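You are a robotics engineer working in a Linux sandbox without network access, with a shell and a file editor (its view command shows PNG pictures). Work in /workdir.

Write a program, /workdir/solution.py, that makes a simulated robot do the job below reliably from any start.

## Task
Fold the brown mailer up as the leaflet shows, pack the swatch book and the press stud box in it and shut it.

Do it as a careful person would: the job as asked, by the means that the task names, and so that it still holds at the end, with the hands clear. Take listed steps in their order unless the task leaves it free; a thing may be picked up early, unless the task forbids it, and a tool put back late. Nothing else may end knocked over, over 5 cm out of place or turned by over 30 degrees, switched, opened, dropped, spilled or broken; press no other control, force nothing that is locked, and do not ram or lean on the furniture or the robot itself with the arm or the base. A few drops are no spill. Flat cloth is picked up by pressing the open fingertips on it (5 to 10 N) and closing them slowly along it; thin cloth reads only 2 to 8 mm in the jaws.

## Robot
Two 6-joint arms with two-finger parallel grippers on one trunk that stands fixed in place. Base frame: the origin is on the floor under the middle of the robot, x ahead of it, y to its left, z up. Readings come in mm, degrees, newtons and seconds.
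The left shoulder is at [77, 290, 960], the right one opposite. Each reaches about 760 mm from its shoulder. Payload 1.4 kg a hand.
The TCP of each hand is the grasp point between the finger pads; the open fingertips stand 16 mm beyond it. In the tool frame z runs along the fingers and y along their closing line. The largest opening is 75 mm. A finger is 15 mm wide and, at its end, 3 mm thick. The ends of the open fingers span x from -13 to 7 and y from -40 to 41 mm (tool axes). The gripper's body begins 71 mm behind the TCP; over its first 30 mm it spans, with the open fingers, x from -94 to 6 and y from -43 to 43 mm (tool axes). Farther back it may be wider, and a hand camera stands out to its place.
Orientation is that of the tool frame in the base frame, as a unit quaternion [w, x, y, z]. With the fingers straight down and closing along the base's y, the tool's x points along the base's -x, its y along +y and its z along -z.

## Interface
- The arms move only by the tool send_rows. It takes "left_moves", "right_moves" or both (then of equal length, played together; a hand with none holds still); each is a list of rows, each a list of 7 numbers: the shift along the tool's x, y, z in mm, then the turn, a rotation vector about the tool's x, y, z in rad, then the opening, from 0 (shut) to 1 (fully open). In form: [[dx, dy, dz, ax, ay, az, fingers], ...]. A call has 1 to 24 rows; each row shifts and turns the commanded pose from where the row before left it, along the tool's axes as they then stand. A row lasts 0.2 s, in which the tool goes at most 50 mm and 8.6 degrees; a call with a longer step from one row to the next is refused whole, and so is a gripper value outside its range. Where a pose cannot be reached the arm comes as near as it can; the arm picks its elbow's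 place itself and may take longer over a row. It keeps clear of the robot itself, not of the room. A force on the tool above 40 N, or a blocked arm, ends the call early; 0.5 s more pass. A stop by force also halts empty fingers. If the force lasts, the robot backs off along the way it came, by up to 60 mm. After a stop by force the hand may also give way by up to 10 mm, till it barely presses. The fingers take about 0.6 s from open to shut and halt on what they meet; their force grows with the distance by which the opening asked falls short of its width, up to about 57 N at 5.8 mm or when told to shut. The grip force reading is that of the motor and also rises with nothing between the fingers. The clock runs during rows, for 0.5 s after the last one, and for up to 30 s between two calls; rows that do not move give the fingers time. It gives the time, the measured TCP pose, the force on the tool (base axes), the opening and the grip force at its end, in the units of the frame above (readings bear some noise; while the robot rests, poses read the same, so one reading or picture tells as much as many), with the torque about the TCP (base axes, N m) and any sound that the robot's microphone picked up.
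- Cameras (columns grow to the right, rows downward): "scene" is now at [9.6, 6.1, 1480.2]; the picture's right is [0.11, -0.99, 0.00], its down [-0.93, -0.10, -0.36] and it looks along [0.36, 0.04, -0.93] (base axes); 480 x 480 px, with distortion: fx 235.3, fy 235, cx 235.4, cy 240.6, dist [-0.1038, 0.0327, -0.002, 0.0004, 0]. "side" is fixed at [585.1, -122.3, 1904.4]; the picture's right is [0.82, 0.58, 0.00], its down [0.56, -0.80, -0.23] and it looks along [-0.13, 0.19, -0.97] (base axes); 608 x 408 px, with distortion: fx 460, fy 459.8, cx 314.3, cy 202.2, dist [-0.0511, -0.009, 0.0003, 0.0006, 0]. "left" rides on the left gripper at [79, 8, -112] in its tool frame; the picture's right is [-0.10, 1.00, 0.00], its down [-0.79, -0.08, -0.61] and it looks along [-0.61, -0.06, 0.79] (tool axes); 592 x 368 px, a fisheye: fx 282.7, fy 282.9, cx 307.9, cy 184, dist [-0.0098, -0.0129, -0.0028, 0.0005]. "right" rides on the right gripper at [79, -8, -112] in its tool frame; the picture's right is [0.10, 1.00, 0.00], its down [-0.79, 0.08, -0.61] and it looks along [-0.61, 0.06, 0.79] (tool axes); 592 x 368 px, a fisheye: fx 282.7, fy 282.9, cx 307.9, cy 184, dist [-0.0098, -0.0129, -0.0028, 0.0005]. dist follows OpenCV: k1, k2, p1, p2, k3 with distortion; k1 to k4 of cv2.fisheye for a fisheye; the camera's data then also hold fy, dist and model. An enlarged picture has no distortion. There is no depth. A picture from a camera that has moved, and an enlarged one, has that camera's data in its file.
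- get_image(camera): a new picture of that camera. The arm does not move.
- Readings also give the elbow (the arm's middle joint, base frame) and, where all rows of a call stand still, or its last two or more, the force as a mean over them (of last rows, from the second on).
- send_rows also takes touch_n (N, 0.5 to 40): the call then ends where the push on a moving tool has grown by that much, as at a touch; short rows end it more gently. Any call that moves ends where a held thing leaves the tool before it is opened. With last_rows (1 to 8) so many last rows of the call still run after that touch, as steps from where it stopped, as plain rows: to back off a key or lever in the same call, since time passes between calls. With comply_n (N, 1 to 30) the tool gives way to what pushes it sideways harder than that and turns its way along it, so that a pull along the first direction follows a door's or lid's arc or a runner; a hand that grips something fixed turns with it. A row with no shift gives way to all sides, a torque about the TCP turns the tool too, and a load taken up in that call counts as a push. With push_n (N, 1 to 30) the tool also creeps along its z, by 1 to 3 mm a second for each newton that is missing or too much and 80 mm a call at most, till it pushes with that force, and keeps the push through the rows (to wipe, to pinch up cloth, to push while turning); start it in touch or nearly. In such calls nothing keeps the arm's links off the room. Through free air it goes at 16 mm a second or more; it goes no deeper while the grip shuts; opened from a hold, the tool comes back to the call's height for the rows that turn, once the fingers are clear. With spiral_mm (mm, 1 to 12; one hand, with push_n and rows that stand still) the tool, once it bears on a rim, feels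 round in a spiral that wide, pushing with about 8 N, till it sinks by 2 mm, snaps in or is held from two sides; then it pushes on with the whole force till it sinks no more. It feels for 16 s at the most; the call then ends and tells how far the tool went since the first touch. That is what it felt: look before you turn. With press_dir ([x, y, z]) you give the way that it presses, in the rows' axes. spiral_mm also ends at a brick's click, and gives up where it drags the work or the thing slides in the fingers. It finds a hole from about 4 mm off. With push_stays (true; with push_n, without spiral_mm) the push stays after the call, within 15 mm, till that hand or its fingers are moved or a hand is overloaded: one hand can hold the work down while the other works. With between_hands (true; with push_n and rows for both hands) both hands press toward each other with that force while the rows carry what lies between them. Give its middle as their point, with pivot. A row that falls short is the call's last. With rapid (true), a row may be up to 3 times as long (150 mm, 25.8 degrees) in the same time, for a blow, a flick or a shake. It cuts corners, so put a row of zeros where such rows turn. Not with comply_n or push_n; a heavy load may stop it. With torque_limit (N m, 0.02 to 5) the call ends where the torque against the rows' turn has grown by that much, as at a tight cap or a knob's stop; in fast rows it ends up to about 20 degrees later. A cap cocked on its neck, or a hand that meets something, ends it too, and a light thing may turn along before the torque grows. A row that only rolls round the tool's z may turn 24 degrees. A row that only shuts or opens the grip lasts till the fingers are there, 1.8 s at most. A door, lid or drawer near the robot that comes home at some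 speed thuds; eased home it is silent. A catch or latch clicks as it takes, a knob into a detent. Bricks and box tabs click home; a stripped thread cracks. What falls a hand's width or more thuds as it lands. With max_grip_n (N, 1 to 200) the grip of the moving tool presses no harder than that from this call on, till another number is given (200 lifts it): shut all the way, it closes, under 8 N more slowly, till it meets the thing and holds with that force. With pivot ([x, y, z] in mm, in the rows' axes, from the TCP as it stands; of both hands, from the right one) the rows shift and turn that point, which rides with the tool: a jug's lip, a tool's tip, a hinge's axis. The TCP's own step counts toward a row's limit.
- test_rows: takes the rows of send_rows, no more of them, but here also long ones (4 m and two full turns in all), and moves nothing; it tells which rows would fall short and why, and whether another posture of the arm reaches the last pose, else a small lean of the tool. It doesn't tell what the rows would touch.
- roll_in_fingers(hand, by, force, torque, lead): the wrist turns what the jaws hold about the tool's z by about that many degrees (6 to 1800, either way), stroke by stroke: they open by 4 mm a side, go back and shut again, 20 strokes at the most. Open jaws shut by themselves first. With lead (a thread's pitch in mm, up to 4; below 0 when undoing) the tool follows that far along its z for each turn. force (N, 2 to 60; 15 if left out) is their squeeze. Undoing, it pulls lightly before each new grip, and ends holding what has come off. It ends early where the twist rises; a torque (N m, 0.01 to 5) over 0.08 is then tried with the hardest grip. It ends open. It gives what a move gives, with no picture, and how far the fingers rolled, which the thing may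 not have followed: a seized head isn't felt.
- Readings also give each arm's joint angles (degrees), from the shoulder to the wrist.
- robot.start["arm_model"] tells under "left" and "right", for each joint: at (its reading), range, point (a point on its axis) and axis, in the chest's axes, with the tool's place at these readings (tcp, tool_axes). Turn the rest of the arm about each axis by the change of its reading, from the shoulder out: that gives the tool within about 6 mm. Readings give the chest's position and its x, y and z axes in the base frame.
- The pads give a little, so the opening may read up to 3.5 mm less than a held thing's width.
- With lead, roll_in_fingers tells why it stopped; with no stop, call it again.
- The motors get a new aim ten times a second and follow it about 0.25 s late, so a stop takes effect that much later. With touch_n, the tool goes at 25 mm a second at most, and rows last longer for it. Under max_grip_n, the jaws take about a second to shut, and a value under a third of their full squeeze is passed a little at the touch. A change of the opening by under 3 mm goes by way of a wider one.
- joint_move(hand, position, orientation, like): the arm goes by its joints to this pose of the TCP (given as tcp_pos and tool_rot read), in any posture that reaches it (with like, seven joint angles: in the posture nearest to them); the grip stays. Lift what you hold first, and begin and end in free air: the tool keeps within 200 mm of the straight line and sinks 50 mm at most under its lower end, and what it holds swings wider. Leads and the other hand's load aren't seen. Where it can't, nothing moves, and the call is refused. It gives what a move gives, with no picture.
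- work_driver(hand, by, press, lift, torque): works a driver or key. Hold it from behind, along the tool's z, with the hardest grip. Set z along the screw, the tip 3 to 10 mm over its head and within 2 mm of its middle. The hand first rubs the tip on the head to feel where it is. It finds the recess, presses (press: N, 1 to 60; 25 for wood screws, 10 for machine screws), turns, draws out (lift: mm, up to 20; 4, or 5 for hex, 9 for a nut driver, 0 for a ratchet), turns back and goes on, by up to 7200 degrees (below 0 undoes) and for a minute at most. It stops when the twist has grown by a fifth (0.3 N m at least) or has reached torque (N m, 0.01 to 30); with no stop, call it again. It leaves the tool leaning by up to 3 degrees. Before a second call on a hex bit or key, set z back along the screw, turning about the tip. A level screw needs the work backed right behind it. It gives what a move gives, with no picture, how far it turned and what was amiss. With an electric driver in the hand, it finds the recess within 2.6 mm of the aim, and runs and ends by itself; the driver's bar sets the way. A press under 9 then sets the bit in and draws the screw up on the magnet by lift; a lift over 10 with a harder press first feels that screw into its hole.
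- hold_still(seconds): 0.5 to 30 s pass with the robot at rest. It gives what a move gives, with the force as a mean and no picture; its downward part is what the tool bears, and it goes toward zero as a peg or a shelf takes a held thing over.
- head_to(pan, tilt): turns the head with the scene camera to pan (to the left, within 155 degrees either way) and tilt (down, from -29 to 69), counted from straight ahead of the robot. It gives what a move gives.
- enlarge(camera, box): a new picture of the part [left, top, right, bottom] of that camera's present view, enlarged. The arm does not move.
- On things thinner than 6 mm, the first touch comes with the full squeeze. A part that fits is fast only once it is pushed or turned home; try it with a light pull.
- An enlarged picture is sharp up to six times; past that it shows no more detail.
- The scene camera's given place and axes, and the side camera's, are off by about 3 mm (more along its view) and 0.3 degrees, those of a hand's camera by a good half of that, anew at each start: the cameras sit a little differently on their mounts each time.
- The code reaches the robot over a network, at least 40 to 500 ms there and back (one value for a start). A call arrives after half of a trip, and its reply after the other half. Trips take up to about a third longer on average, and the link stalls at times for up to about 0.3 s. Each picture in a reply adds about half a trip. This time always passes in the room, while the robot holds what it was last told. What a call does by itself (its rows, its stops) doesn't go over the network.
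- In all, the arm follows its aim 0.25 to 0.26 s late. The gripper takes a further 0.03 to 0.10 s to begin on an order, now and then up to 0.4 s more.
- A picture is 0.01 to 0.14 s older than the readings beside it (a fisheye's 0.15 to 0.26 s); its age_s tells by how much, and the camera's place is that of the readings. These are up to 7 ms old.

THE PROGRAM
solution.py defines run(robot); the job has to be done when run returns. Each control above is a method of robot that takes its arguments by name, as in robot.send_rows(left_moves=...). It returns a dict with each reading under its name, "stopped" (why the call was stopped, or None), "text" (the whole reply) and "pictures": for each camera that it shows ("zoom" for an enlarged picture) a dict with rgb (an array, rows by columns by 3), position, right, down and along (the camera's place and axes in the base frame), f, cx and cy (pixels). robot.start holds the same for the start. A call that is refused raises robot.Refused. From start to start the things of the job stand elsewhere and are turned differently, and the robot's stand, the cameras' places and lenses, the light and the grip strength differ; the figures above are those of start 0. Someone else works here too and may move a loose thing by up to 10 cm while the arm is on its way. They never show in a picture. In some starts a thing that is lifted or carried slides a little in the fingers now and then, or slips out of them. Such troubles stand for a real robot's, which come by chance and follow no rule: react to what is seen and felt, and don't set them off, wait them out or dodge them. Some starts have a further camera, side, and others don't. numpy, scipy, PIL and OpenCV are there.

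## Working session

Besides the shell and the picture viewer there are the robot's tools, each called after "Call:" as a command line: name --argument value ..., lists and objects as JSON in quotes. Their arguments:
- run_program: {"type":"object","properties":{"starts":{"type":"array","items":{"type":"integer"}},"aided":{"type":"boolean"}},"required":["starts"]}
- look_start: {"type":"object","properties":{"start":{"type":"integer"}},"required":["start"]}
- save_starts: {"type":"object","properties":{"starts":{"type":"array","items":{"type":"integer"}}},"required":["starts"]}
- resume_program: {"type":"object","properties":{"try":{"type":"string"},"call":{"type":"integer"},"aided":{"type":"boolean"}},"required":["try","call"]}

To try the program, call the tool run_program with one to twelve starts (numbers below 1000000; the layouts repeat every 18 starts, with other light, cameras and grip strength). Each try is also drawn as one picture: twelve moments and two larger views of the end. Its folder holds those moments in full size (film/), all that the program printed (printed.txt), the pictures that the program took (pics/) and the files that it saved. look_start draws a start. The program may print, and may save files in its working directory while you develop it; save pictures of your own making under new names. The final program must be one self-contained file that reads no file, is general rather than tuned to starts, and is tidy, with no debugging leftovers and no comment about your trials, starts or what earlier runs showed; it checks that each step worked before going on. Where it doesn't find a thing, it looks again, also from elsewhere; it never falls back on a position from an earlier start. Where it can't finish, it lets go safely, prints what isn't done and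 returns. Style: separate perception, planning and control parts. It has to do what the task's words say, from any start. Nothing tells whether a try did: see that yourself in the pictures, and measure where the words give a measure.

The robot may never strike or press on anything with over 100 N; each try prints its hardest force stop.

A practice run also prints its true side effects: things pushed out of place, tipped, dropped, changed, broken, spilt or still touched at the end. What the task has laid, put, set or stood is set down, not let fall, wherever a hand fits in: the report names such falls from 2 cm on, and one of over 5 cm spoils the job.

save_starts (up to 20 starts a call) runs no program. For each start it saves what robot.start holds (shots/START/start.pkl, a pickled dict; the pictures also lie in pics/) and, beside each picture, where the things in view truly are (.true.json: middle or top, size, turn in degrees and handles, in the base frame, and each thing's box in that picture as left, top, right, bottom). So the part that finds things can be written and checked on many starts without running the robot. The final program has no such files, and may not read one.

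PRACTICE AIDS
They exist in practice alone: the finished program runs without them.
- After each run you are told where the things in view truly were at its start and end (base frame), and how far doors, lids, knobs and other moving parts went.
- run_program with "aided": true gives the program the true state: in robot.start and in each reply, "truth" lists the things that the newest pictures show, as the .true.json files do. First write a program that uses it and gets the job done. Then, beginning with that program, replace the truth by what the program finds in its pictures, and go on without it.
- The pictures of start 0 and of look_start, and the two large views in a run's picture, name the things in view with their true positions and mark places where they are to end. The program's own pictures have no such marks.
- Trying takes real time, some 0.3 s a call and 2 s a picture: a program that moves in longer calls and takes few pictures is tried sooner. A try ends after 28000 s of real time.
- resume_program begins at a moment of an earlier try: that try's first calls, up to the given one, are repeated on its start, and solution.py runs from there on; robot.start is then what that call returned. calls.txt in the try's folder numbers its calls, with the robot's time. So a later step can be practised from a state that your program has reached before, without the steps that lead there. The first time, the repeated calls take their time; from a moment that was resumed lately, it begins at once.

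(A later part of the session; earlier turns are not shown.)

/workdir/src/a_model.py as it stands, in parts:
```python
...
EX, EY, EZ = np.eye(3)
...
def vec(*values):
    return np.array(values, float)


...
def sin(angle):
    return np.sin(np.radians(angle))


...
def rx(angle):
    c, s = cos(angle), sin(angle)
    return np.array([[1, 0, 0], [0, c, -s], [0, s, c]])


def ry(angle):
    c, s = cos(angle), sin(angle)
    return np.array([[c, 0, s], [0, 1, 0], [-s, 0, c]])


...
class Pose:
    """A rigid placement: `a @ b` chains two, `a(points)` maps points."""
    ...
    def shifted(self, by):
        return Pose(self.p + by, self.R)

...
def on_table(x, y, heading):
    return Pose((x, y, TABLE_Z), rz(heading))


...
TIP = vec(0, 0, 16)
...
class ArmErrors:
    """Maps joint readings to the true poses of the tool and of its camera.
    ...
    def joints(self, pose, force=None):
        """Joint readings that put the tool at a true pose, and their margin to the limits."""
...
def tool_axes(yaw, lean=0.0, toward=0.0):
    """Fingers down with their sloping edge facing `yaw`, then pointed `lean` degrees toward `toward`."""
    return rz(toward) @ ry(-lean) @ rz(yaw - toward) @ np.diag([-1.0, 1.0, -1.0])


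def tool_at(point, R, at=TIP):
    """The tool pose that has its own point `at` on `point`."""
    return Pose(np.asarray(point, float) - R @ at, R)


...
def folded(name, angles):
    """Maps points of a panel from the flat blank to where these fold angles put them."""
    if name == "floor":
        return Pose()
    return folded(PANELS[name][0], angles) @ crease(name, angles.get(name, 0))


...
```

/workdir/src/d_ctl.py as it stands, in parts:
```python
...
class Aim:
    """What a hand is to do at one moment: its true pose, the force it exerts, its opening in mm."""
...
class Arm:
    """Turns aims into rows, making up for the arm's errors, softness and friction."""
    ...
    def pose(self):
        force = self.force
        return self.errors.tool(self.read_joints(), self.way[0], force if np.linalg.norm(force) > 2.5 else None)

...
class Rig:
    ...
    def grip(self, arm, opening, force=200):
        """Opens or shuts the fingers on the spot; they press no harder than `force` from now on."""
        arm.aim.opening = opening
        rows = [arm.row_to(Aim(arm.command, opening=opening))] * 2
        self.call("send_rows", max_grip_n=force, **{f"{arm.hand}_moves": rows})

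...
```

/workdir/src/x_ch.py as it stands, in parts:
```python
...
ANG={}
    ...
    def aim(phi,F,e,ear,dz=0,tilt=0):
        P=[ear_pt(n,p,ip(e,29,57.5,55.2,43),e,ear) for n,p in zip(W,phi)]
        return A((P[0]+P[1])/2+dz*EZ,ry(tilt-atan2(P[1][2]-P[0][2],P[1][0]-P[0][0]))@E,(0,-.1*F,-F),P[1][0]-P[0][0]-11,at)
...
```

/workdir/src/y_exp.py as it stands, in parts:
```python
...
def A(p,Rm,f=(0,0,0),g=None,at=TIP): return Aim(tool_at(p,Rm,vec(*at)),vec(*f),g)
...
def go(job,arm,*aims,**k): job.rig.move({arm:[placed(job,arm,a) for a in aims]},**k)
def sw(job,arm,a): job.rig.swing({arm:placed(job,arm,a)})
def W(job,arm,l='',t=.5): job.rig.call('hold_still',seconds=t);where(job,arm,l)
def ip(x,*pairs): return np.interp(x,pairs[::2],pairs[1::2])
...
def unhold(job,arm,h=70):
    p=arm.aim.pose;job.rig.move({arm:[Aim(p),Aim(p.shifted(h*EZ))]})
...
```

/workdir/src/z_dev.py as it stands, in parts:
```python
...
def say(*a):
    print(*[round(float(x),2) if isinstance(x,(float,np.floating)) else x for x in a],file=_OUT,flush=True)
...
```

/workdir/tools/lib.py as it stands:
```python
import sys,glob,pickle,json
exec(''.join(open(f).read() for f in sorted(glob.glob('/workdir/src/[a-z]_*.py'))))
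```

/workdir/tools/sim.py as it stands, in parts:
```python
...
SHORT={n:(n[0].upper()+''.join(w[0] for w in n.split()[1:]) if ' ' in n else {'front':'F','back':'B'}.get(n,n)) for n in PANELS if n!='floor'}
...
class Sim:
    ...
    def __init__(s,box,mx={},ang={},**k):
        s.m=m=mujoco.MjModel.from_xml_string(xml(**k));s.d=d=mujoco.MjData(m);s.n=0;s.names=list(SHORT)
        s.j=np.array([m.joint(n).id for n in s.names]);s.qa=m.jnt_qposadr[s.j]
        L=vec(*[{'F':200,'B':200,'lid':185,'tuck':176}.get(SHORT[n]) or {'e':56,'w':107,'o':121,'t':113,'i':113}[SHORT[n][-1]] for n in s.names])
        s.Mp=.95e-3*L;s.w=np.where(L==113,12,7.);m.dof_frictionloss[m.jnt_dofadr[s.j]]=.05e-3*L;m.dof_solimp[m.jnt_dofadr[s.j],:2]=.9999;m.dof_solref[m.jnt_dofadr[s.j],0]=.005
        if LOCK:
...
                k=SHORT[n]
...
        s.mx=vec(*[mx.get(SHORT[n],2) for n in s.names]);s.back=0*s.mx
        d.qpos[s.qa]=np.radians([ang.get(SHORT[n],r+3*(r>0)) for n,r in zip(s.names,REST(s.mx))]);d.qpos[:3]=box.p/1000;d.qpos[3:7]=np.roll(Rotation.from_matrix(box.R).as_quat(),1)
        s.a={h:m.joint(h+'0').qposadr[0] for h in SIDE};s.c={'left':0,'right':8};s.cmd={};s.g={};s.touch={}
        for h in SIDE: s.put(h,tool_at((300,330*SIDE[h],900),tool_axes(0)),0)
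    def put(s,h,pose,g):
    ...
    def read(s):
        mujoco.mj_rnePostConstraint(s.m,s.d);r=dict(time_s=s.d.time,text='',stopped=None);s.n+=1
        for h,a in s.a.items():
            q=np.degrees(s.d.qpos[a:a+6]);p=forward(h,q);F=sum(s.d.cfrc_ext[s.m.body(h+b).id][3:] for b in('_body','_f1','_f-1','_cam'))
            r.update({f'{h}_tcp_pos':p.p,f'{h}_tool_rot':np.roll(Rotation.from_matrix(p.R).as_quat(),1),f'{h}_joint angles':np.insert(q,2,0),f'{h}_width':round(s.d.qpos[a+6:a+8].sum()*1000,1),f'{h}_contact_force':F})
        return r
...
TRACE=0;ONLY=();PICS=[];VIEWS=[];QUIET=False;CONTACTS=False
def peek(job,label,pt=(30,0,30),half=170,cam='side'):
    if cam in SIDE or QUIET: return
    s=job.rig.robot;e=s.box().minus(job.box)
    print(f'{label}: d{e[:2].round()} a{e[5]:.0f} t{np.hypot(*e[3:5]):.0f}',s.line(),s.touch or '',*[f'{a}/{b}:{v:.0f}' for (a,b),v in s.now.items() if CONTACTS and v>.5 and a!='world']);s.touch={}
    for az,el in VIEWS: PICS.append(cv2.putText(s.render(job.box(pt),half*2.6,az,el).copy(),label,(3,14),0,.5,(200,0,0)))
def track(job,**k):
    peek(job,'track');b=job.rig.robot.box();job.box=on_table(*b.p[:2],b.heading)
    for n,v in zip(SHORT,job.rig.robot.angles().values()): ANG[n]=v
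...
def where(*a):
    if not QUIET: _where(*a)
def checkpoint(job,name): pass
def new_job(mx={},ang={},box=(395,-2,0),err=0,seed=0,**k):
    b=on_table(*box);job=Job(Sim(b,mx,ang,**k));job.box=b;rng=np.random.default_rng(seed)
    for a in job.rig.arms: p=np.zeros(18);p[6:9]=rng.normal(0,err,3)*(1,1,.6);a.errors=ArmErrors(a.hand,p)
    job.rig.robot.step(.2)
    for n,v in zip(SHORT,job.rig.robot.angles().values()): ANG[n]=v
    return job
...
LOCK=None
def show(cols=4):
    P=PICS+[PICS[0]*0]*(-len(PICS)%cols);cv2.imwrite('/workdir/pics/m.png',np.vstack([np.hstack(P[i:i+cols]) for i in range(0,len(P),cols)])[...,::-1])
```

```bash
cd /workdir
python3 - <<'E'
s=open('/workdir/tools/sim.py').read()
s=s.replace("def show(cols","""def locked_job(mx={},ang={},load=.08,**k):
    a=dict(F=88,B=86.5);m_=dict(F=145,B=145)
    for h in'LR': a.update({h+'o':89.6,h+'t':86,h+'i':94,h+'fe':89.6,h+'be':89.6});m_.update({h+'o':90,h+'t':95,h+'i':105,h+'fe':140,h+'be':140})
    global LOCK;LOCK=(a,load);job=new_job(m_|mx,a|ang,**k);LOCK=None;return job
LOCK=None
def show(cols""")
s=s.replace("        s.mx=vec(*[mx.get","""        if LOCK:
            m.body_mass[1]+=LOCK[1]
            for n,j in zip(s.names,s.j):
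                k=SHORT[n]
                if k in LOCK[0]: v=LOCK[0][k];m.jnt_range[j]=np.radians((v-1.5,90) if k in'FB' else (v-.2,v+.2))
                if 'ear' in n or n=='floor'+'x': g=m.geom_bodyid==m.body(n).id;m.geom_contype[g]=m.geom_conaffinity[g]=0
        s.mx=vec(*[mx.get""")
open('/workdir/tools/sim.py','w').write(s)
E
cat > src/x_lid.py <<'E'

# ---- lid draft ----
def rails(job,arm,f=9):
    E=tool_axes(90,42,-90);at=(-22,0,0);p=vec(-22,99,64)
    sw(job,arm,A(p+(0,20,45),E,g=34,at=at));go(job,arm,A(p+6*EZ,E,at=at));go(job,arm,A(p,E,(0,0,-f),at=at),speed=4)
def unrails(job,arm): unhold(job,arm,15);go(job,arm,A((-30,170,110),tool_axes(90,42,-90)),speed=25)
def fold_wing(job,Wk):
    n='left wing';E=tool_axes(88,52,-92)
    def at(w,F=0,r=44):
        T=folded(n,{'back':ANG['back'],'lid':ANG['lid']+ip(w,-10,0,10,9,45,8,90,0,140,-4),n:w});return A(T((171,91.6+r,-ip(w,0,3,90,5,140,5))),E,T.R@EZ*F,0)
    p=at(-20).pose(TIP)
    sw(job,Wk,A(p+(0,45,15),E,g=0));go(job,Wk,at(-20),speed=15)
    go(job,Wk,*[at(w,ip(w,0,0,10,2.2)) for w in range(0,146,12)],speed=9,rest=3);W(job,Wk,'wing',10);peek(job,'wing',(50,60*Wk.side,110),130,'scene')
    go(job,Wk,*[at(w) for w in (125,105,85,65)],A((20,180,130),E),speed=15);ANG[f'{Wk.hand} wing']=80
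def fold_tuck(job,Wk,top=98):
    E=ry(90)@tool_axes(90,25,-90)
    def at(t,back=0,g=None,F=0):
        a={'back':ANG['back'],'lid':ANG['lid']+2,'tuck':t};T=folded('tuck',a)
        return Aim(T@tool_at((234.3+20,40,1.45),E)@Pose((0,0,-back)),folded('lid',a).R@EZ*-F,g)
    sw(job,Wk,A((0,170,250),tool_axes(90,25,-90),g=30));sw(job,Wk,at(0,60,30));go(job,Wk,at(0));go(job,Wk,at(0,0,0),rest=4);where(job,Wk,'pinch')
    go(job,Wk,*[at(t,F=1.2) for t in np.linspace(0,top,13)[1:]],turn=8.2,rest=2);where(job,Wk,'tuck');peek(job,'tuck',(40,0,140),150,'side')
    go(job,Wk,*[at(t) for t in np.linspace(top,top/2,7)],turn=8.2);go(job,Wk,at(top/2,0,22),rest=2);go(job,Wk,at(top/2,60),speed=20);ANG['tuck']=top/2
    sw(job,Wk,A((0,200,230),tool_axes(70,20,-90),g=0))
def fence(job,arm):
    E=tool_axes(-8,48,-98);at=(7.5,3,16);p=vec(65,35,0)
    sw(job,arm,A((95,190,120),tool_axes(0,30,-90),g=0));go(job,arm,A((90,130,70),E,at=at),A(p+(14,10,20),E,at=at),speed=22,turn=7)
    go(job,arm,A(p+4*EZ,E,at=at),A(p,E,(0,0,-12),at=at),speed=6);where(job,arm,'fence')
def shut_lid(job,Wk,tau=102,r=38):
    G=68;Y=-35;f1=(0,-G/2-1.5,16);f2=(0,G/2+1.5,16)
    def E(lean): return ry(-lean)@tool_axes(90,0,0)
    if (E(0)@vec(*f1))[0]>0: f1,f2=f2,f1
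    def at(lam,t,F=0,off=0):
        a={'back':ANG['back'],'lid':lam-ANG['back'],'tuck':t};T=folded('tuck',a);way=folded('tuck',a|{'tuck':min(t,ip(lam-l0,0,t,12,88))}).R@EZ
        return A(T((234.3+r,Y,-off)),E(ip(lam,90,0,130,0,155,8)),way*F,G,f1)
    l0=ANG['back']+ANG['lid'];t0=ANG['tuck']
    sw(job,Wk,A((-30,150,250),E(10),g=G));sw(job,Wk,Aim(at(l0,t0,0,8).pose.shifted(25*EZ),opening=G));go(job,Wk,at(l0,t0,0,8))
    go(job,Wk,*[at(l0+ip(t,t0,0,95,6),t,ip(t,t0,0,100,4.2)) for t in np.linspace(t0,92,6)],speed=7,rest=1);where(job,Wk,'t');peek(job,'t',(20,0,110),150,'side')
    go(job,Wk,*[at(l,ip(l,120,92,144,tau),4.2) for l in np.linspace(l0+10,144,10)],speed=10,rest=2);where(job,Wk,'arc');peek(job,'arc',(0,0,80),130,'side');peek(job,'h',cam=Wk.hand)
    go(job,Wk,at(150,tau,4.2),at(155,tau,4.2),speed=5,rest=2);where(job,Wk,'in');peek(job,'in',(0,0,80),130,'side')
    go(job,Wk,A((-8,Y,86),E(6),(0,0,-2),at=f2),A((-12,Y,62),E(0),(0,0,-5),at=f2),speed=5);W(job,Wk,'down',10);peek(job,'down',(0,0,60),130,'side')
    unhold(job,Wk,70);W(job,Wk,'off',3);peek(job,'off',(0,0,60),130,'scene')
E
cat > exp/e23.py <<'E'
def experiment(job):
    rig=job.rig;L,R=rig.arms;LID=dict(lid=(-20,25))
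    rails(job,R);fold_wing(job,L);unrails(job,R);rails(job,L);track(job,**LID,Lw=(50,100));fold_wing(job,R);track(job,**LID,Rw=(50,100));checkpoint(job,'W')
    fold_tuck(job,R);unrails(job,L);track(job,**LID,tuck=(20,80));checkpoint(job,'T')
    fence(job,R);shut_lid(job,L)
E
cat > /tmp/s4.py <<'E'
exec(open('/workdir/tools/sim.py').read());exec(open('/workdir/exp/e23.py').read())
ONLY='F B lid tuck Lw Rw'.split();VIEWS=[(60,-20)]
try: experiment(locked_job())
finally: show()
E
time python3 /tmp/s4.py 2>&1 | tail -32
```

```text
    l wing tip [ 52.6  64.2 122.8] err [10.9  4.4  5.3] F [ 0.1 -2.7 -2.1] w -1.5
wing: d[-13.  -1.] a8 t0 F=86 B=90 {('left_body', 'Lw'): 4.9}
track: d[-15.  -1.] a9 t0 F=86 B=85 
    r wing tip [ 50.3 -62.8 123.8] err [ 8.8 -3.   6.4] F [ 0.1  2.1 -1.4] w -1.5
wing: d[-16.   1.] a-10 t0 F=86 B=88 {('left_body', 'Lw'): 0.8, ('right_body', 'Rw'): 3.7}
track: d[-16.   1.] a-10 t0 F=86 B=85 
    r pinch tip [ 74.2 -34.4 198. ] err [2.6 5.6 1.7] F [-5.4  4.7 -7. ] w 1.2
Traceback (most recent call last):
  File "/tmp/s4.py", line 3, in <module>
    try: experiment(locked_job())
         ~~~~~~~~~~^^^^^^^^^^^^^^
  File "<string>", line 4, in experiment
  File "<string>", line 1049, in fold_tuck
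  File "<string>", line 1078, in go
  File "<string>", line 865, in move
  File "<string>", line 824, in play
  File "<string>", line 785, in command_for
Failure: the right arm does not reach [400. -49. 918.]
real	0m12.471s
user	0m12.088s
sys	0m0.188s
```

View /workdir/pics/m.png

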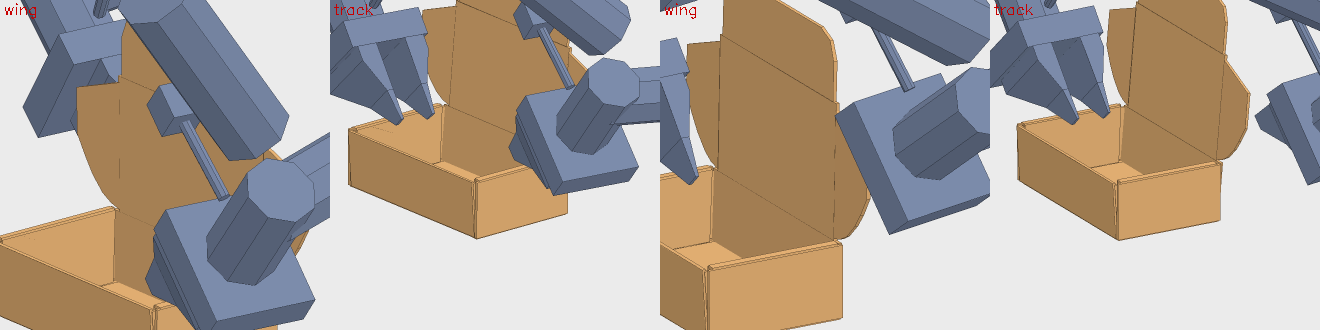

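```bash
cd /workdir && cat > /tmp/r1.py <<'E'
exec(open('/workdir/tools/lib.py').read())
for bx,by in((395,0),(395,50),(420,0)):
  box=on_table(bx,by,0);print(bx,by)
  for beta in(-20,0,20,40):
    row=[]
    for Y in(-60,-30,0,40):
        E=ry(90)@tool_axes(90,beta,-90);m=[]
        for t in(0,50,100):
            T=folded('tuck',{'back':85,'lid':-t*.08,'tuck':t});m.append(ArmErrors('left').joints(box@T@tool_at((254,Y,1.45),E)@Pose((0,0,-50*(t==0))))[1])
        row.append(np.round(m))
    print(' ',beta,*row)
E
python3 /tmp/r1.py
```

```text
395 0
  -20 [-67. -30.   9.] [-57. -26.  11.] [-49. -23.  13.] [-38. -18.  16.]
  0 [-36. -12.  17.] [-29.  -9.  13.] [-23.  -6.   8.] [-24.  -2.   3.]
  20 [-11.  -2.   9.] [-13.   1.   5.] [-5.  4.  1.] [-2.  8. -3.]
  40 [-1.  3.  7.] [3. 5. 5.] [8. 8. 2.] [15. 13. -1.]
395 50
  -20 [-51. -24.  12.] [-43. -21.  15.] [-35. -17.  17.] [-32. -11.   9.]
  0 [-24.  -7.  10.] [-23.  -4.   6.] [-24.  -1.   1.] [-25.   4.  -4.]
  20 [-7.  3.  3.] [-3.  6. -1.] [-2.  9. -4.] [-1. 13. -7.]
  40 [6. 7. 3.] [11. 10.  1.] [16. 14. -1.] [13. 19. -3.]
420 0
  -20 [-75. -26.  11.] [-66. -23.  13.] [-57. -20.  16.] [-47. -15.  19.]
  0 [-45. -10.  19.] [-38.  -7.  15.] [-31.  -4.  11.] [-24.   0.   6.]
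  20 [-15.  -0.  11.] [-12.   2.   8.] [-14.   5.   5.] [-16.   9.   1.]
  40 [ 0.  4. 11.] [5. 7. 8.] [9. 9. 6.] [13. 13.  3.]
```

```bash
cd /workdir && sed -i 's/(-20,0,20,40)/(35,45,55)/; s/(-60,-30,0,40)/(20,45,70)/; s/(0,50,100)/(0,40,70,85,100)/; s/((395,0),(395,50),(420,0))/((395,0),(395,50),(395,-50),(370,0))/' /tmp/r1.py; python3 /tmp/r1.py
python3 - <<'E'
s=open('/workdir/src/x_lid.py').read()
s=s.replace("E=ry(90)@tool_axes(90,25,-90)","E=ry(90)@tool_axes(90,45,-90)").replace("(234.3+20,40,1.45)","(234.3+22,55,1.45)").replace("top=98","top=88").replace("ANG['lid']+2,","ANG['lid']-t*.05,")
s=s.replace("A((0,170,250),tool_axes(90,25,-90),g=30)","A((20,180,230),tool_axes(90,45,-90),g=30)")
s+='''def hold_load(job,arm,f=16):
    H=rx(-20)@tool_axes(0,30,0);sw(job,arm,A((-30,160,125),rx(-25)@tool_axes(30,25,0),g=0));sw(job,arm,A((-25,15,100),H,g=0))
    go(job,arm,A((2,0,LOAD+25),H),A((5,0,LOAD+10),H));go(job,arm,A((5,0,LOAD+4),H),A((5,0,LOAD+4),H,(0,0,-f)),speed=4)
def leave_load(job,arm):
    H=rx(-20)@tool_axes(0,30,0);unhold(job,arm,15);go(job,arm,A((-30,15,100),H),speed=20);sw(job,arm,A((-45,170,125),rx(-25)@tool_axes(30,25,0),g=0))
LOAD=3
'''
open('/workdir/src/x_lid.py','w').write(s)
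E
cat > exp/e23.py <<'E'
def experiment(job):
    rig=job.rig;L,R=rig.arms;LID=dict(lid=(-20,25))
    hold_load(job,R);fold_wing(job,L);leave_load(job,R);hold_load(job,L);track(job,**LID,Lw=(50,100));fold_wing(job,R);track(job,**LID,Rw=(50,100));checkpoint(job,'W')
    fold_tuck(job,R);leave_load(job,L);track(job,**LID,tuck=(20,80));checkpoint(job,'T')
    fence(job,R);shut_lid(job,L)
E
time python3 /tmp/s4.py 2>&1 | tail -32
```

```text
395 0
  35 [10.  8. 15. 20. -0.] [14. 11. 17. 21. -2.] [12. 14. 19. 22. -4.]
  45 [12.  9. 16. 21.  2.] [17. 12. 18. 22.  1.] [18. 16. 20. 22. -0.]
  55 [13.  9. 17. 21.  5.] [19. 12. 19. 23.  4.] [24. 17. 21. 23.  4.]
395 50
  35 [12. 14. 19. 22. -4.] [ 9. 18. 21. 22. -5.] [ 7. 21. 24. 23. -5.]
  45 [18. 16. 20. 22. -0.] [14. 20. 23. 23. -1.] [10. 24. 25. 24. -1.]
  55 [24. 17. 21. 23.  4.] [18. 21. 24. 25.  4.] [12. 27. 27. 26.  4.]
395 -50
  35 [ 3.  2. 12. 18.  4.] [ 7.  5. 13. 19.  2.] [10.  8. 15. 20. -0.]
  45 [ 3.  3. 13. 19.  5.] [ 8.  6. 14. 20.  3.] [12.  9. 16. 21.  2.]
  55 [ 2.  2. 13. 19.  8.] [ 7.  5. 15. 20.  7.] [13.  9. 17. 21.  5.]
370 0
  35 [ 9.  6. 14. 20. -4.] [13. 10. 16. 20. -6.] [16. 13. 18. 19. -8.]
  45 [11.  8. 15. 19. -2.] [16. 11. 17. 19. -4.] [21. 15. 20. 19. -5.]
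  55 [12.  8. 16. 19.  1.] [18. 11. 18. 19.  0.] [24. 16. 21. 20. -1.]
    l wing tip [ 45.3  64.3 115.6] err [ 3.6  4.5 -1.9] F [ 2.  -2.8 -0.5] w -1.6
wing: d[ 0. -1.] a-0 t0 F=86 B=85 lid=-5 Lw=140 
track: d[ 0. -1.] a-0 t0 F=86 B=85 Lw=80 
    r wing tip [ 45.5 -64.3 115.5] err [ 3.5 -4.5 -2.1] F [ 2.   2.8 -0.5] w -1.6
wing: d[0. 1.] a0 t0 F=86 B=85 lid=-5 Lw=78 Rw=140 
track: d[0. 1.] a0 t0 F=86 B=85 Lw=78 Rw=80 
    r pinch tip [ 77.7 -55.1 197.1] err [ 0.6 -0.1 -0.8] F [-0.1  0.2 -0.3] w 2.6
    r tuck tip [ 60.5 -54.8 179.3] err [-1.8  0.2 -0.1] F [ 1.8  0.5 -1.8] w 2.6
tuck: d[ 0. -0.] a-0 t0 F=86 B=85 lid=-4 tuck=87 Lw=78 Rw=80 {('left4', 'tuck'): 1.9}
track: d[ 0. -0.] a-0 t0 F=86 B=85 tuck=40 Lw=78 Rw=80 
    r fence tip [ 71.8 -35.4   1.3] err [-0.4 -3.5 -0.9] F [  0.1   1.4 -13.1] w -1.9
Traceback (most recent call last):
  File "/tmp/s4.py", line 3, in <module>
    try: experiment(locked_job())
         ~~~~~~~~~~^^^^^^^^^^^^^^
  File "<string>", line 5, in experiment
  File "<string>", line 1064, in shut_lid
  File "<string>", line 1085, in sw
  File "<string>", line 875, in swing
  File "<string>", line 824, in play
  File "<string>", line 785, in command_for
Failure: the left arm does not reach [ 444.   45. 1010.]
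real	0m12.446s
user	0m12.375s
sys	0m0.071s
```

View /workdir/pics/m.png

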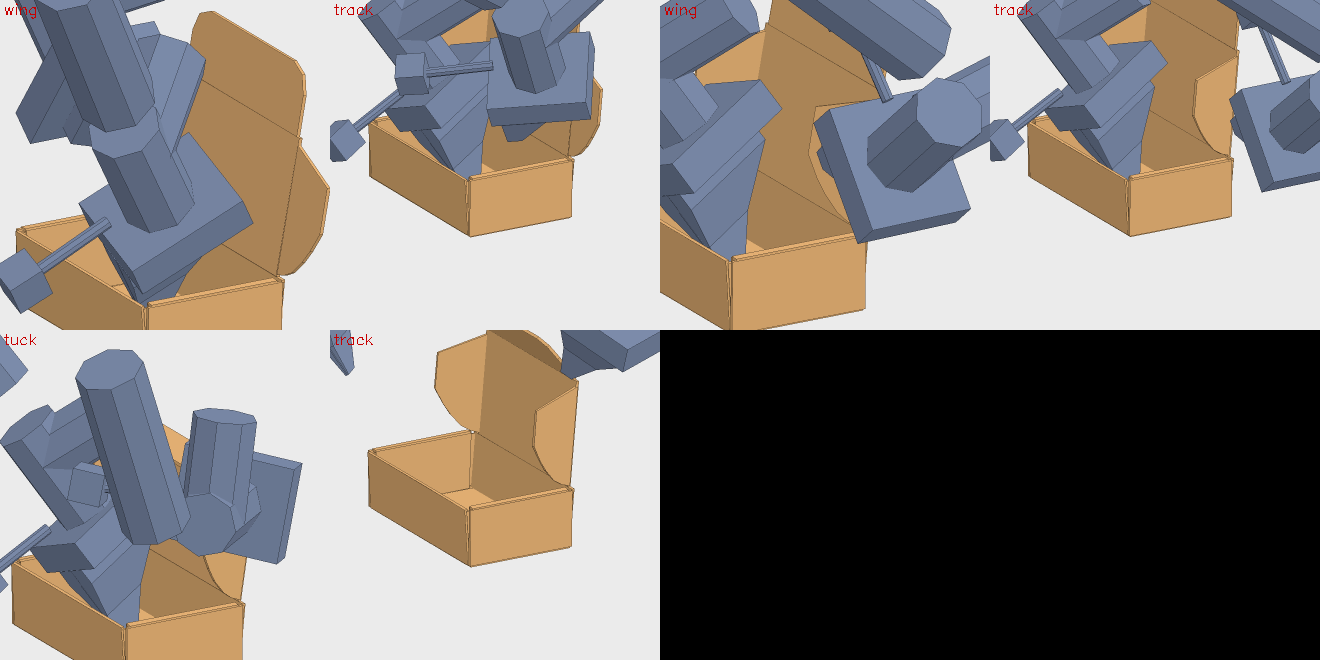

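```bash
cd /workdir && python3 - <<'E'
s=open('/workdir/src/x_lid.py').read()
s=s.replace("E=tool_axes(-8,48,-98);at=(7.5,3,16);p=vec(65,35,0)","E=tool_axes(-8,55,-98);at=(7.5,3,16);p=vec(65,15,0)")
s=s.replace("G=68;Y=-35;f1=(0,-G/2-1.5,16);f2=(0,G/2+1.5,16)","G=68;Y=-20;f1=(-7,-G/2-1.5,16);f2=(-7,G/2+1.5,16)").replace("ry(-lean)@tool_axes(90,0,0)","ry(-lean)@tool_axes(90,30,-90)").replace("ip(lam,90,0,130,0,155,8)","ip(lam,90,18,130,12,155,8)")
s=s.replace("A((-30,150,250),E(10),g=G));sw(job,Wk,Aim(at(l0,t0,0,8).pose.shifted(25*EZ),opening=G));go(job,Wk,at(l0,t0,0,8))","Aim(at(l0,t0,0,14).pose.shifted((0,170,20)),opening=G));go(job,Wk,Aim(at(l0,t0,0,14).pose.shifted((0,15,12))),speed=25);go(job,Wk,at(l0,t0,0,6))")
s=s.replace("(234.3+22,55,1.45)","(234.3+22,62,1.45)")
open('/workdir/src/x_lid.py','w').write(s)
s=open('/workdir/tools/sim.py').read()
s+='''_cf=Arm.command_for;MARGIN=[99]
def _cf2(s,a): MARGIN[0]=min(MARGIN[0],s.errors.joints(a.pose)[1]);return _cf(s,a)
Arm.command_for=_cf2
'''
s=s.replace("print(f'{label}: d","print(f'{label}: m{MARGIN.pop():.0f} d").replace(";s.touch={}\n    for az",";s.touch={};MARGIN.append(99)\n    for az")
open('/workdir/tools/sim.py','w').write(s)
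E
cat > /tmp/s5.py <<'E'
exec(open('/workdir/tools/sim.py').read())
ONLY='F B lid tuck Lw Rw'.split();VIEWS=[(75,-12)]
job=locked_job(dict(Lw=140,Rw=140));L,R=job.rig.arms
try:
    rails(job,L);fold_tuck(job,R);unrails(job,L);track(job);CONTACTS=True;fence(job,R);shut_lid(job,L)
finally: show()
E
time python3 /tmp/s5.py 2>&1 | tail -32
```

```text
    r pinch tip [ 78.  -61.8 196.9] err [ 1.7  0.2 -1.1] F [-4.9  0.4 -1.1] w 0.2
    r tuck tip [ 61.2 -60.6 180.1] err [-0.3  1.4  0.8] F [ -1.7   3.9 -11.8] w 0.7
tuck: m10 d[17.  4.] a4 t0 F=86 B=89 lid=4 tuck=76 Lw=85 Rw=79 
track: m10 d[-4. -3.] a-3 t0 F=86 B=85 tuck=36 Lw=80 Rw=79 
    r fence tip [ 72.6 -15.6   1.4] err [ 0.5 -3.3 -1. ] F [  0.3   1.8 -13.1] w -2.0
    l t tip [ 56.2 -25.9 196.6] err [-2.1  0.1  5.9] F [ 0.7 -0.8 -5.6] w 67.9
t: m1 d[ 0. -0.] a-0 t0 F=86 B=90 lid=6 tuck=73 Lw=80 Rw=79  tuck/left_f1:5
Traceback (most recent call last):
  File "/tmp/s5.py", line 5, in <module>
    rails(job,L);fold_tuck(job,R);unrails(job,L);track(job);CONTACTS=True;fence(job,R);shut_lid(job,L)
                                                                                       ~~~~~~~~^^^^^^^
  File "<string>", line 1066, in shut_lid
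  File "<string>", line 1084, in go
  File "<string>", line 865, in move
  File "<string>", line 824, in play
  File "<string>", line 141, in _cf2
  File "<string>", line 785, in command_for
Failure: the left arm does not reach [396. -23. 908.]
real	0m10.972s
user	0m10.837s
sys	0m0.077s
```

View /workdir/pics/m.png

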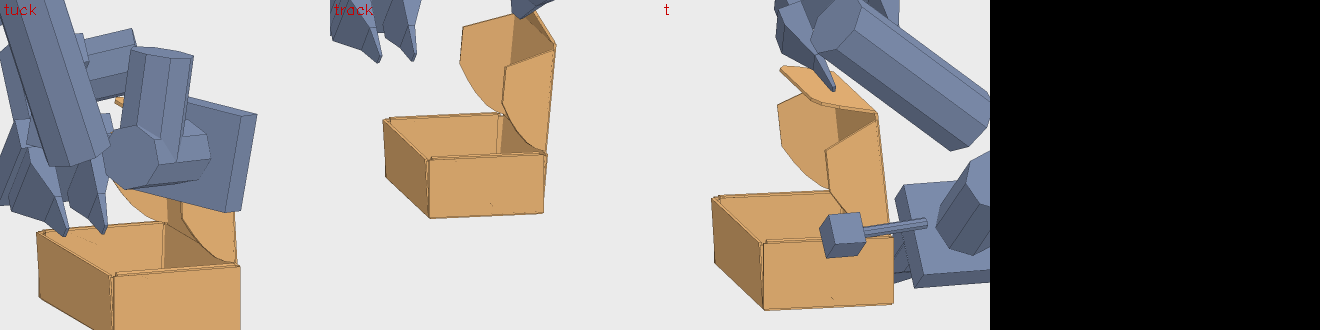

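```bash
cd /workdir && python3 - <<'E'
s=open('/workdir/src/x_lid.py').read()
s=s.replace("ry(-lean)@tool_axes(90,30,-90)","ry(-lean)@tool_axes(90,42,-90)")
a=s.index("    go(job,Wk,*[at(l0+ip(t,t0");b=s.index(";where(job,Wk,'arc')")
s=s[:a]+"    go(job,Wk,*[at(l,t,ip(t,t0,.3,88,4.3)) for l,t in((l0,t0),(95,50),(101,60),(107,69),(115,78),(123,85),(131,92),(138,97),(144,tau))],speed=8,rest=2)"+s[b:]
s=s.replace("min(t,ip(lam-l0,0,t,12,88))","min(t+3,88)")
s=s.replace("go(job,Wk,at(0,0,0),rest=4);where(job,Wk,'pinch')","job.rig.grip(Wk,0,20);where(job,Wk,'pinch')").replace("go(job,Wk,at(top/2,0,22),rest=2)","job.rig.grip(Wk,22)")
open('/workdir/src/x_lid.py','w').write(s)
E
time python3 /tmp/s5.py 2>&1 | tail -32
```

```text
    r pinch tip [ 77.9 -62.  197.1] err [ 1.5  0.  -0.9] F [-5.4  0.7 -2.4] w 0.2
    r tuck tip [ 60.4 -62.  179.7] err [-1.1  0.   0.4] F [ 1.3  1.  -2.9] w 2.5
tuck: m10 d[ 5. -0.] a0 t0 F=86 B=85 tuck=85 Lw=79 Rw=79 
track: m10 d[ 2. -1.] a-1 t0 F=86 B=85 tuck=40 Lw=79 Rw=79 
    r fence tip [ 72.2 -15.4   1.4] err [ 0.  -3.1 -1. ] F [  0.4   1.8 -13. ] w -2.0
Traceback (most recent call last):
  File "/tmp/s5.py", line 5, in <module>
    rails(job,L);fold_tuck(job,R);unrails(job,L);track(job);CONTACTS=True;fence(job,R);shut_lid(job,L)
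                                                                                       ~~~~~~~~^^^^^^^
  File "<string>", line 1065, in shut_lid
  File "<string>", line 1083, in go
  File "<string>", line 865, in move
  File "<string>", line 824, in play
  File "<string>", line 141, in _cf2
  File "<string>", line 785, in command_for
Failure: the left arm does not reach [398. -18. 912.]
real	0m10.547s
user	0m10.087s
sys	0m0.125s
```

View /workdir/pics/m.png

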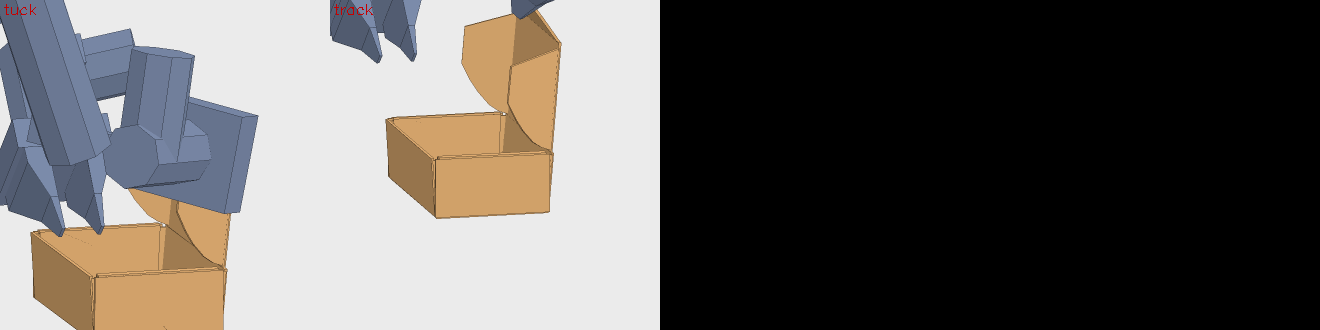

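```bash
cd /workdir && cat > /tmp/r1.py <<'E'
exec(open('/workdir/tools/lib.py').read())
for bx,by in((395,0),(395,-50),(370,-30)):
  box=on_table(bx,by,0);print(bx,by)
  for yaw,beta in((-90,30),(-90,45),(-90,60),(-90,70),(0,30),(0,50),(45,45)):
        m=[]
        for lam,t,lean,up in((85,40,20,20),(101,60,18,0),(123,85,14,0),(144,102,10,0),(155,102,8,0),(175,100,0,20)):
            E=ry(-lean)@tool_axes(yaw,beta,-90);T=folded('tuck',{'back':85,'lid':lam-85,'tuck':t});q,g=ArmErrors('left').joints(box@tool_at(T((272,-20,0))+(34*abs(sin(yaw)),0,up+34*sin(lean)),E));m.append(g)
        print(' ',yaw,beta,np.round(m),q.round())
E
python3 /tmp/r1.py
```

```text
395 0
  -90 30 [28. 51. 60. 66. 69. 63.] [ 39.  37.  98.  25.  67. -46.]
  -90 45 [46. 60. 59. 58. 57. 52.] [ 34.  33. 111.   6.  54. -46.]
  -90 60 [43. 44. 44. 43. 43. 39.] [ 30.  35. 121. -17.  41. -41.]
  -90 70 [32. 34. 35. 34. 34. 31.] [ 27.  39. 126. -38.  33. -33.]
  0 30 [33. 53. 62. 67. 66. 63.] [ 34.  37. 103.  22.  65.  39.]
  0 50 [50. 51. 51. 50. 49. 45.] [ 28.  38. 116.  -4.  47.  40.]
  45 45 [47. 44. 41. 39. 39. 38.] [ 26.  41. 113.   2.  50.  80.]
395 -50
  -90 30 [15. 37. 55. 61. 63. 53.] [ 44.  43.  87.  28.  68. -41.]
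  -90 45 [35. 59. 63. 61. 60. 55.] [ 40.  38. 103.   6.  57. -40.]
  -90 60 [47. 49. 49. 48. 47. 43.] [ 36.  38. 115. -20.  45. -34.]
  -90 70 [37. 39. 41. 40. 39. 36.] [ 34.  42. 121. -41.  38. -27.]
  0 30 [22. 45. 61. 67. 70. 63.] [40. 42. 94. 23. 67. 44.]
  0 50 [44. 55. 55. 54. 53. 48.] [ 35.  41. 110.  -6.  50.  47.]
  45 45 [41. 39. 35. 33. 32. 31.] [ 32.  44. 107.   0.  53.  87.]
370 -30
  -90 30 [29. 51. 61. 68. 70. 65.] [ 45.  37.  98.  23.  68. -41.]
  -90 45 [49. 63. 63. 58. 57. 55.] [ 40.  33. 112.   1.  57. -40.]
  -90 60 [47. 48. 49. 47. 47. 43.] [ 36.  34. 124. -24.  45. -34.]
  -90 70 [37. 39. 40. 40. 39. 36.] [ 33.  39. 129. -46.  38. -27.]
  0 30 [35. 54. 64. 66. 65. 65.] [ 40.  36. 104.  18.  67.  44.]
  0 50 [54. 55. 55. 52. 51. 48.] [ 34.  37. 119. -11.  50.  47.]
  45 45 [42. 39. 35. 33. 33. 31.] [ 32.  39. 116.  -4.  52.  87.]
```

```bash
cd /workdir && python3 - <<'E'
s=open('/workdir/src/x_lid.py').read()
s=s.replace("ry(-lean)@tool_axes(90,42,-90)","ry(-lean)@tool_axes(-90,42,-90)").replace("f1=(-7,-G/2-1.5,16);f2=(-7,G/2+1.5,16)","f1=(7,G/2+1,16);f2=(7,-G/2-1,16)").replace("    if (E(0)@vec(*f1))[0]>0: f1,f2=f2,f1\n","")
open('/workdir/src/x_lid.py','w').write(s)
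E
time python3 /tmp/s5.py 2>&1 | tail -32
```

```text
    r pinch tip [ 77.9 -62.  197.1] err [ 1.5  0.  -0.9] F [-5.4  0.7 -2.4] w 0.2
    r tuck tip [ 60.4 -62.  179.7] err [-1.1  0.   0.4] F [ 1.3  1.  -2.9] w 2.5
tuck: m10 d[ 5. -0.] a0 t0 F=86 B=85 tuck=85 Lw=79 Rw=79 
track: m10 d[ 2. -1.] a-1 t0 F=86 B=85 tuck=40 Lw=79 Rw=79 
    r fence tip [ 72.2 -15.4   1.4] err [ 0.  -3.1 -1. ] F [  0.4   1.8 -13. ] w -2.0
    l arc tip [-66.4 -18.6  91.4] err [13.9  6.6 -2.5] F [0. 0. 0.] w 68.0
arc: m15 d[1. 0.] a-0 t0 F=86 B=85 lid=6 tuck=57 Lw=80 Rw=80 
    l in tip [-63.8 -21.2  76.1] err [20.7  4.   2.5] F [0. 0. 0.] w 68.0
in: m46 d[1. 0.] a-0 t0 F=86 B=85 lid=6 tuck=57 Lw=80 Rw=80 
    l down tip [ 10.2 -12.3  46.3] err [-12.8  12.9 -20.4] F [0.1 0.  0.1] w 68.0
down: m47 d[-7.  8.] a-7 t13 F=86 B=85 lid=2 tuck=67 Lw=80 Rw=80 {('right_body', 'lid'): 1.8, ('left_body', 'tuck'): 0.9, ('left4', 'tuck'): 1.3} left4/tuck:1
    l off tip [ 21.5 -25.5 137.5] err [-1.5 -0.3  0.8] F [ 0.3 -0.1 -0.1] w 68.0
off: m53 d[14. 25.] a-23 t13 F=86 B=85 tuck=52 Lw=80 Rw=80 {('right_body', 'lid'): 1.6, ('left4', 'tuck'): 4.4, ('left_body', 'tuck'): 4.6}
real	0m16.755s
user	0m16.576s
sys	0m0.118s
```

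View /workdir/pics/m.png

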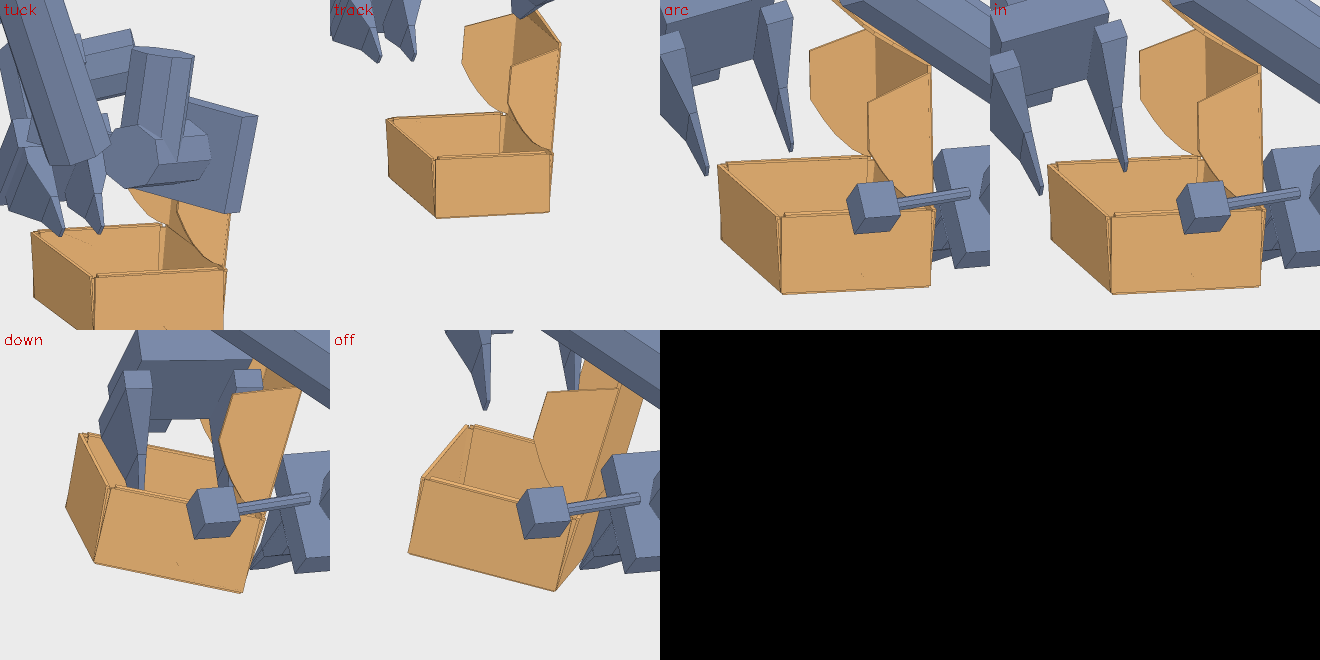

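```bash
cd /workdir && sed -i 's/f1=(7,G\/2+1,16);f2=(7,-G\/2-1,16)/f1=(7,-G\/2-1,16);f2=(7,G\/2+1,16)/' src/x_lid.py
cat > /tmp/s5.py <<'E'
exec(open('/workdir/tools/sim.py').read())
ONLY='B lid tuck Lw'.split();VIEWS=[(75,-12)]
job=locked_job(dict(Lw=140,Rw=140,tuck=86));L,R=job.rig.arms
try:
    CONTACTS=True;fence(job,R);TRACE=3;shut_lid(job,L)
finally: show()
E
time python3 /tmp/s5.py 2>&1 | tail -26
```

```text
~ B=85 tuck=40 Lw=80 [0. 0.] 0 [ 95.  83. 249.]
~ B=85 tuck=40 Lw=80 [0. 0.] 0 [ 96.  17. 246.]
~ B=90 tuck=42 Lw=80 [ 0. -0.] 0 tuck/left_f-1:0.5 [ 70. -25. 218.]
~ B=90 lid=7 tuck=49 Lw=80 [ 0. -0.] 0 tuck/left_f-1:1.5 [ 51. -25. 210.]
~ B=90 lid=14 tuck=59 Lw=80 [-0. -0.] 0 tuck/left_f-1:2.5 [ 33. -25. 199.]
~ B=90 lid=22 tuck=67 Lw=80 [-0. -0.] 0 tuck/left_f-1:3.4 [ 17. -25. 184.]
~ B=90 lid=34 tuck=82 Lw=85 [ 0. -0.] 0 tuck/left_f-1:4.5 Lw/Li:0.8 Rw/Ri:0.8 [  0. -25. 158.]
~ B=88 lid=49 tuck=78 Lw=87 [ 4. -0.] 0 tuck/left_f-1:4.5 Lw/Li:0.4 Rw/Ri:0.4 [-15. -25. 135.]
~ B=85 lid=60 tuck=77 Lw=87 [ 4. -0.] 0 tuck/left_f-1:4.5 [-20. -25. 119.]
~ B=85 lid=68 tuck=78 Lw=87 [ 4. -0.] 0 tuck/left_f-1:4.6 [-24. -25. 102.]
    l arc tip [-20.8 -24.9 101.6] err [-9.6  0.3 -4.3] F [ 3.8  0.  -2.5] w 68.2
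arc: m17 d[ 4. -0.] a0 t0 B=85 lid=68 tuck=78 Lw=87  B/right_f1:3 tuck/left_f-1:5
~ B=85 lid=72 tuck=78 Lw=88 [ 4. -0.] 0 tuck/left_f-1:4.8 Lw/Li:0.4 Rw/Ri:0.4 [-26. -25.  92.]
~ B=85 lid=76 tuck=77 Lw=88 [ 4. -0.] 0 F/tuck:0.6 lid/left_f1:2.2 tuck/left_f-1:5.3 Lw/Li:0.3 Rw/Ri:0.3 [-27. -25.  84.]
    l in tip [-23.3 -25.5  83.9] err [-8.1 -0.3  0.6] F [ 5.2 -0.8 -3.7] w 68.2
in: m61 d[ 4. -0.] a0 t1 B=85 lid=77 tuck=77 Lw=88  F/tuck:1 B/right_f1:4 lid/left_f1:2 tuck/left_f-1:5
~ B=87 lid=78 tuck=59 Lw=88 [ 4. -0.] 0 tuck/left_f-1:2.2 Lw/Li:0.4 Rw/Ri:0.4 [-36. -25.  83.]
~ B=90 lid=75 tuck=47 Lw=88 [ 4. -0.] 0 lid/left_f1:0.7 tuck/left_f-1:0.6 Lw/Li:0.4 Rw/Ri:0.4 [-47. -24.  85.]
~ B=90 lid=85 tuck=40 Lw=88 [ 4. -0.] 0 lid/left_f1:2.7 Lw/Li:0.4 Rw/Ri:0.4 [-49. -24.  74.]
    l down tip [-44.3 -27.2  71.5] err [ 2.7 -2.   4.8] F [ 0.5 -0.6 -6.4] w 68.0
down: m57 d[ 4. -0.] a0 t0 B=90 lid=87 tuck=30 Lw=88  F/tuck:2 lid/left_f1:6
~ B=90 lid=87 tuck=34 Lw=88 [ 4. -0.] 0 F/tuck:0.8 lid/left_f1:2.6 Lw/Li:0.3 Rw/Ri:0.3 [-47. -26.  72.]
~ B=90 lid=67 tuck=42 Lw=88 [ 4. -0.] 0 Lw/Li:0.7 Rw/Ri:0.7 [-46. -27. 102.]
~ B=90 lid=52 tuck=41 Lw=87 [ 4. -0.] 0 [-47. -26. 136.]
    l off tip [-45.1 -26.1 139. ] err [ 1.9 -0.9  2.3] F [-0.1  0.1 -0.2] w 68.0
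off: m57 d[ 4. -0.] a0 t0 B=90 lid=51 tuck=41 Lw=87 
real	0m7.542s
user	0m7.485s
sys	0m0.055s
```

```bash
cd /workdir && python3 - <<'E'
s=open('/workdir/src/x_lid.py').read()
s=s.replace("p=vec(65,15,0)","p=vec(60,15,0)").replace("A(p+4*EZ,E,at=at),A(p,E,(0,0,-12)","A(p+(8,0,5),E,at=at),A(p+4*EZ,E,at=at),A(p,E,(0,0,-12)").replace("tau=102,r=38","tau=103,r=44")
a=s.index("    go(job,Wk,*[at(l,t,ip(t,t0");b=s.index("    go(job,Wk,A((-8,Y,86)")
s=s[:a]+'''    go(job,Wk,*[at(l,t,ip(t,t0,.3,88,4.3)) for l,t in((l0,t0),(95,50),(101,60),(107,69),(115,78),(122,86),(128,94))],speed=8,rest=2);bias=np.zeros(3)
    for l,t in((133,100),(138,tau),(143,tau),(147,tau),(156,tau)):
        where(job,Wk,'arc');peek(job,'arc',(0,0,80),130,'side')
        if l==147: peek(job,'h',cam=Wk.hand)
        bias=np.clip(bias-.8*((Wk.tip-Wk.aim.pose(TIP))@job.box.R+bias)*(1,0,1),-20,20);a=at(l,t,4.3);go(job,Wk,Aim(a.pose.shifted(bias),a.force),speed=5,rest=2)
    where(job,Wk,'in');say(bias);peek(job,'in',(0,0,80),130,'side');peek(job,'h',cam=Wk.hand)
'''+s[b:]
open('/workdir/src/x_lid.py','w').write(s)
E
sed -i 's/TRACE=3;/track(job);/' /tmp/s5.py;python3 /tmp/s5.py 2>&1 | tail -26
```

```text
    r fence tip [ 68.3 -15.8   1.4] err [ 1.1 -3.5 -1. ] F [  0.1   1.8 -13. ] w -2.0
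track: m17 d[-1. -0.] a-0 t0 B=85 tuck=40 Lw=80 {('right_body', 'lid'): 0.2}
    l arc tip [-12.  -23.8 132.7] err [-5.3  1.4 -3.3] F [ 2.7  0.2 -3.3] w 68.1
arc: m28 d[1. 0.] a0 t0 B=90 lid=43 tuck=92 Lw=87  B/right_f1:2 tuck/left_f-1:4
    l arc tip [-12.6 -25.2 121.4] err [-8.8 -0.  -4.3] F [ 3.5  0.1 -3.1] w 68.1
arc: m62 d[1. 0.] a0 t0 B=85 lid=53 tuck=93 Lw=87  B/right_f1:2 tuck/left_f-1:5
    l arc tip [ -9.9 -25.1 112.7] err [-7.9  0.1 -3.3] F [ 3.7  0.1 -2.9] w 68.2
arc: m62 d[1. 0.] a0 t0 B=85 lid=55 tuck=102 Lw=87  B/right_f1:3 tuck/left_f-1:5
    l arc tip [-11.4 -24.7 102.7] err [-6.6  0.5 -2.8] F [ 3.7  0.3 -2.6] w 68.2
arc: m61 d[1. 0.] a0 t0 B=85 lid=60 tuck=104 Lw=87  B/right_f1:2 tuck/left_f-1:4
    l arc tip [-12.5 -24.1  94.3] err [-5.1  1.1 -2.5] F [ 3.7  0.2 -2.2] w 68.2
arc: m61 d[1. 0.] a0 t0 B=85 lid=63 tuck=105 Lw=87  B/right_f1:2 tuck/left_f-1:4
    l in tip [ -9.4 -25.4  83.3] err [ 1.2 -0.2  5.5] F [ 4.5 -1.8 -4.4] w 68.2
[5.4 0.  2.6]
in: m60 d[ 1. -0.] a0 t1 B=85 lid=70 tuck=111 Lw=88  B/right_f1:4 lid/left_f1:3 tuck/left_f-1:4
    l down tip [-40.7 -27.2  71.5] err [ 6.3 -2.   4.8] F [-0.  -0.3 -5.9] w 68.0
down: m57 d[-1. -0.] a0 t0 B=90 lid=86 tuck=47 Lw=88  F/tuck:3 lid/left_f1:6
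    l off tip [-45.6 -25.  138.4] err [1.4 0.2 1.7] F [0. 0. 0.] w 68.0
off: m57 d[-1. -1.] a0 t0 B=90 lid=48 tuck=57 Lw=87 
```

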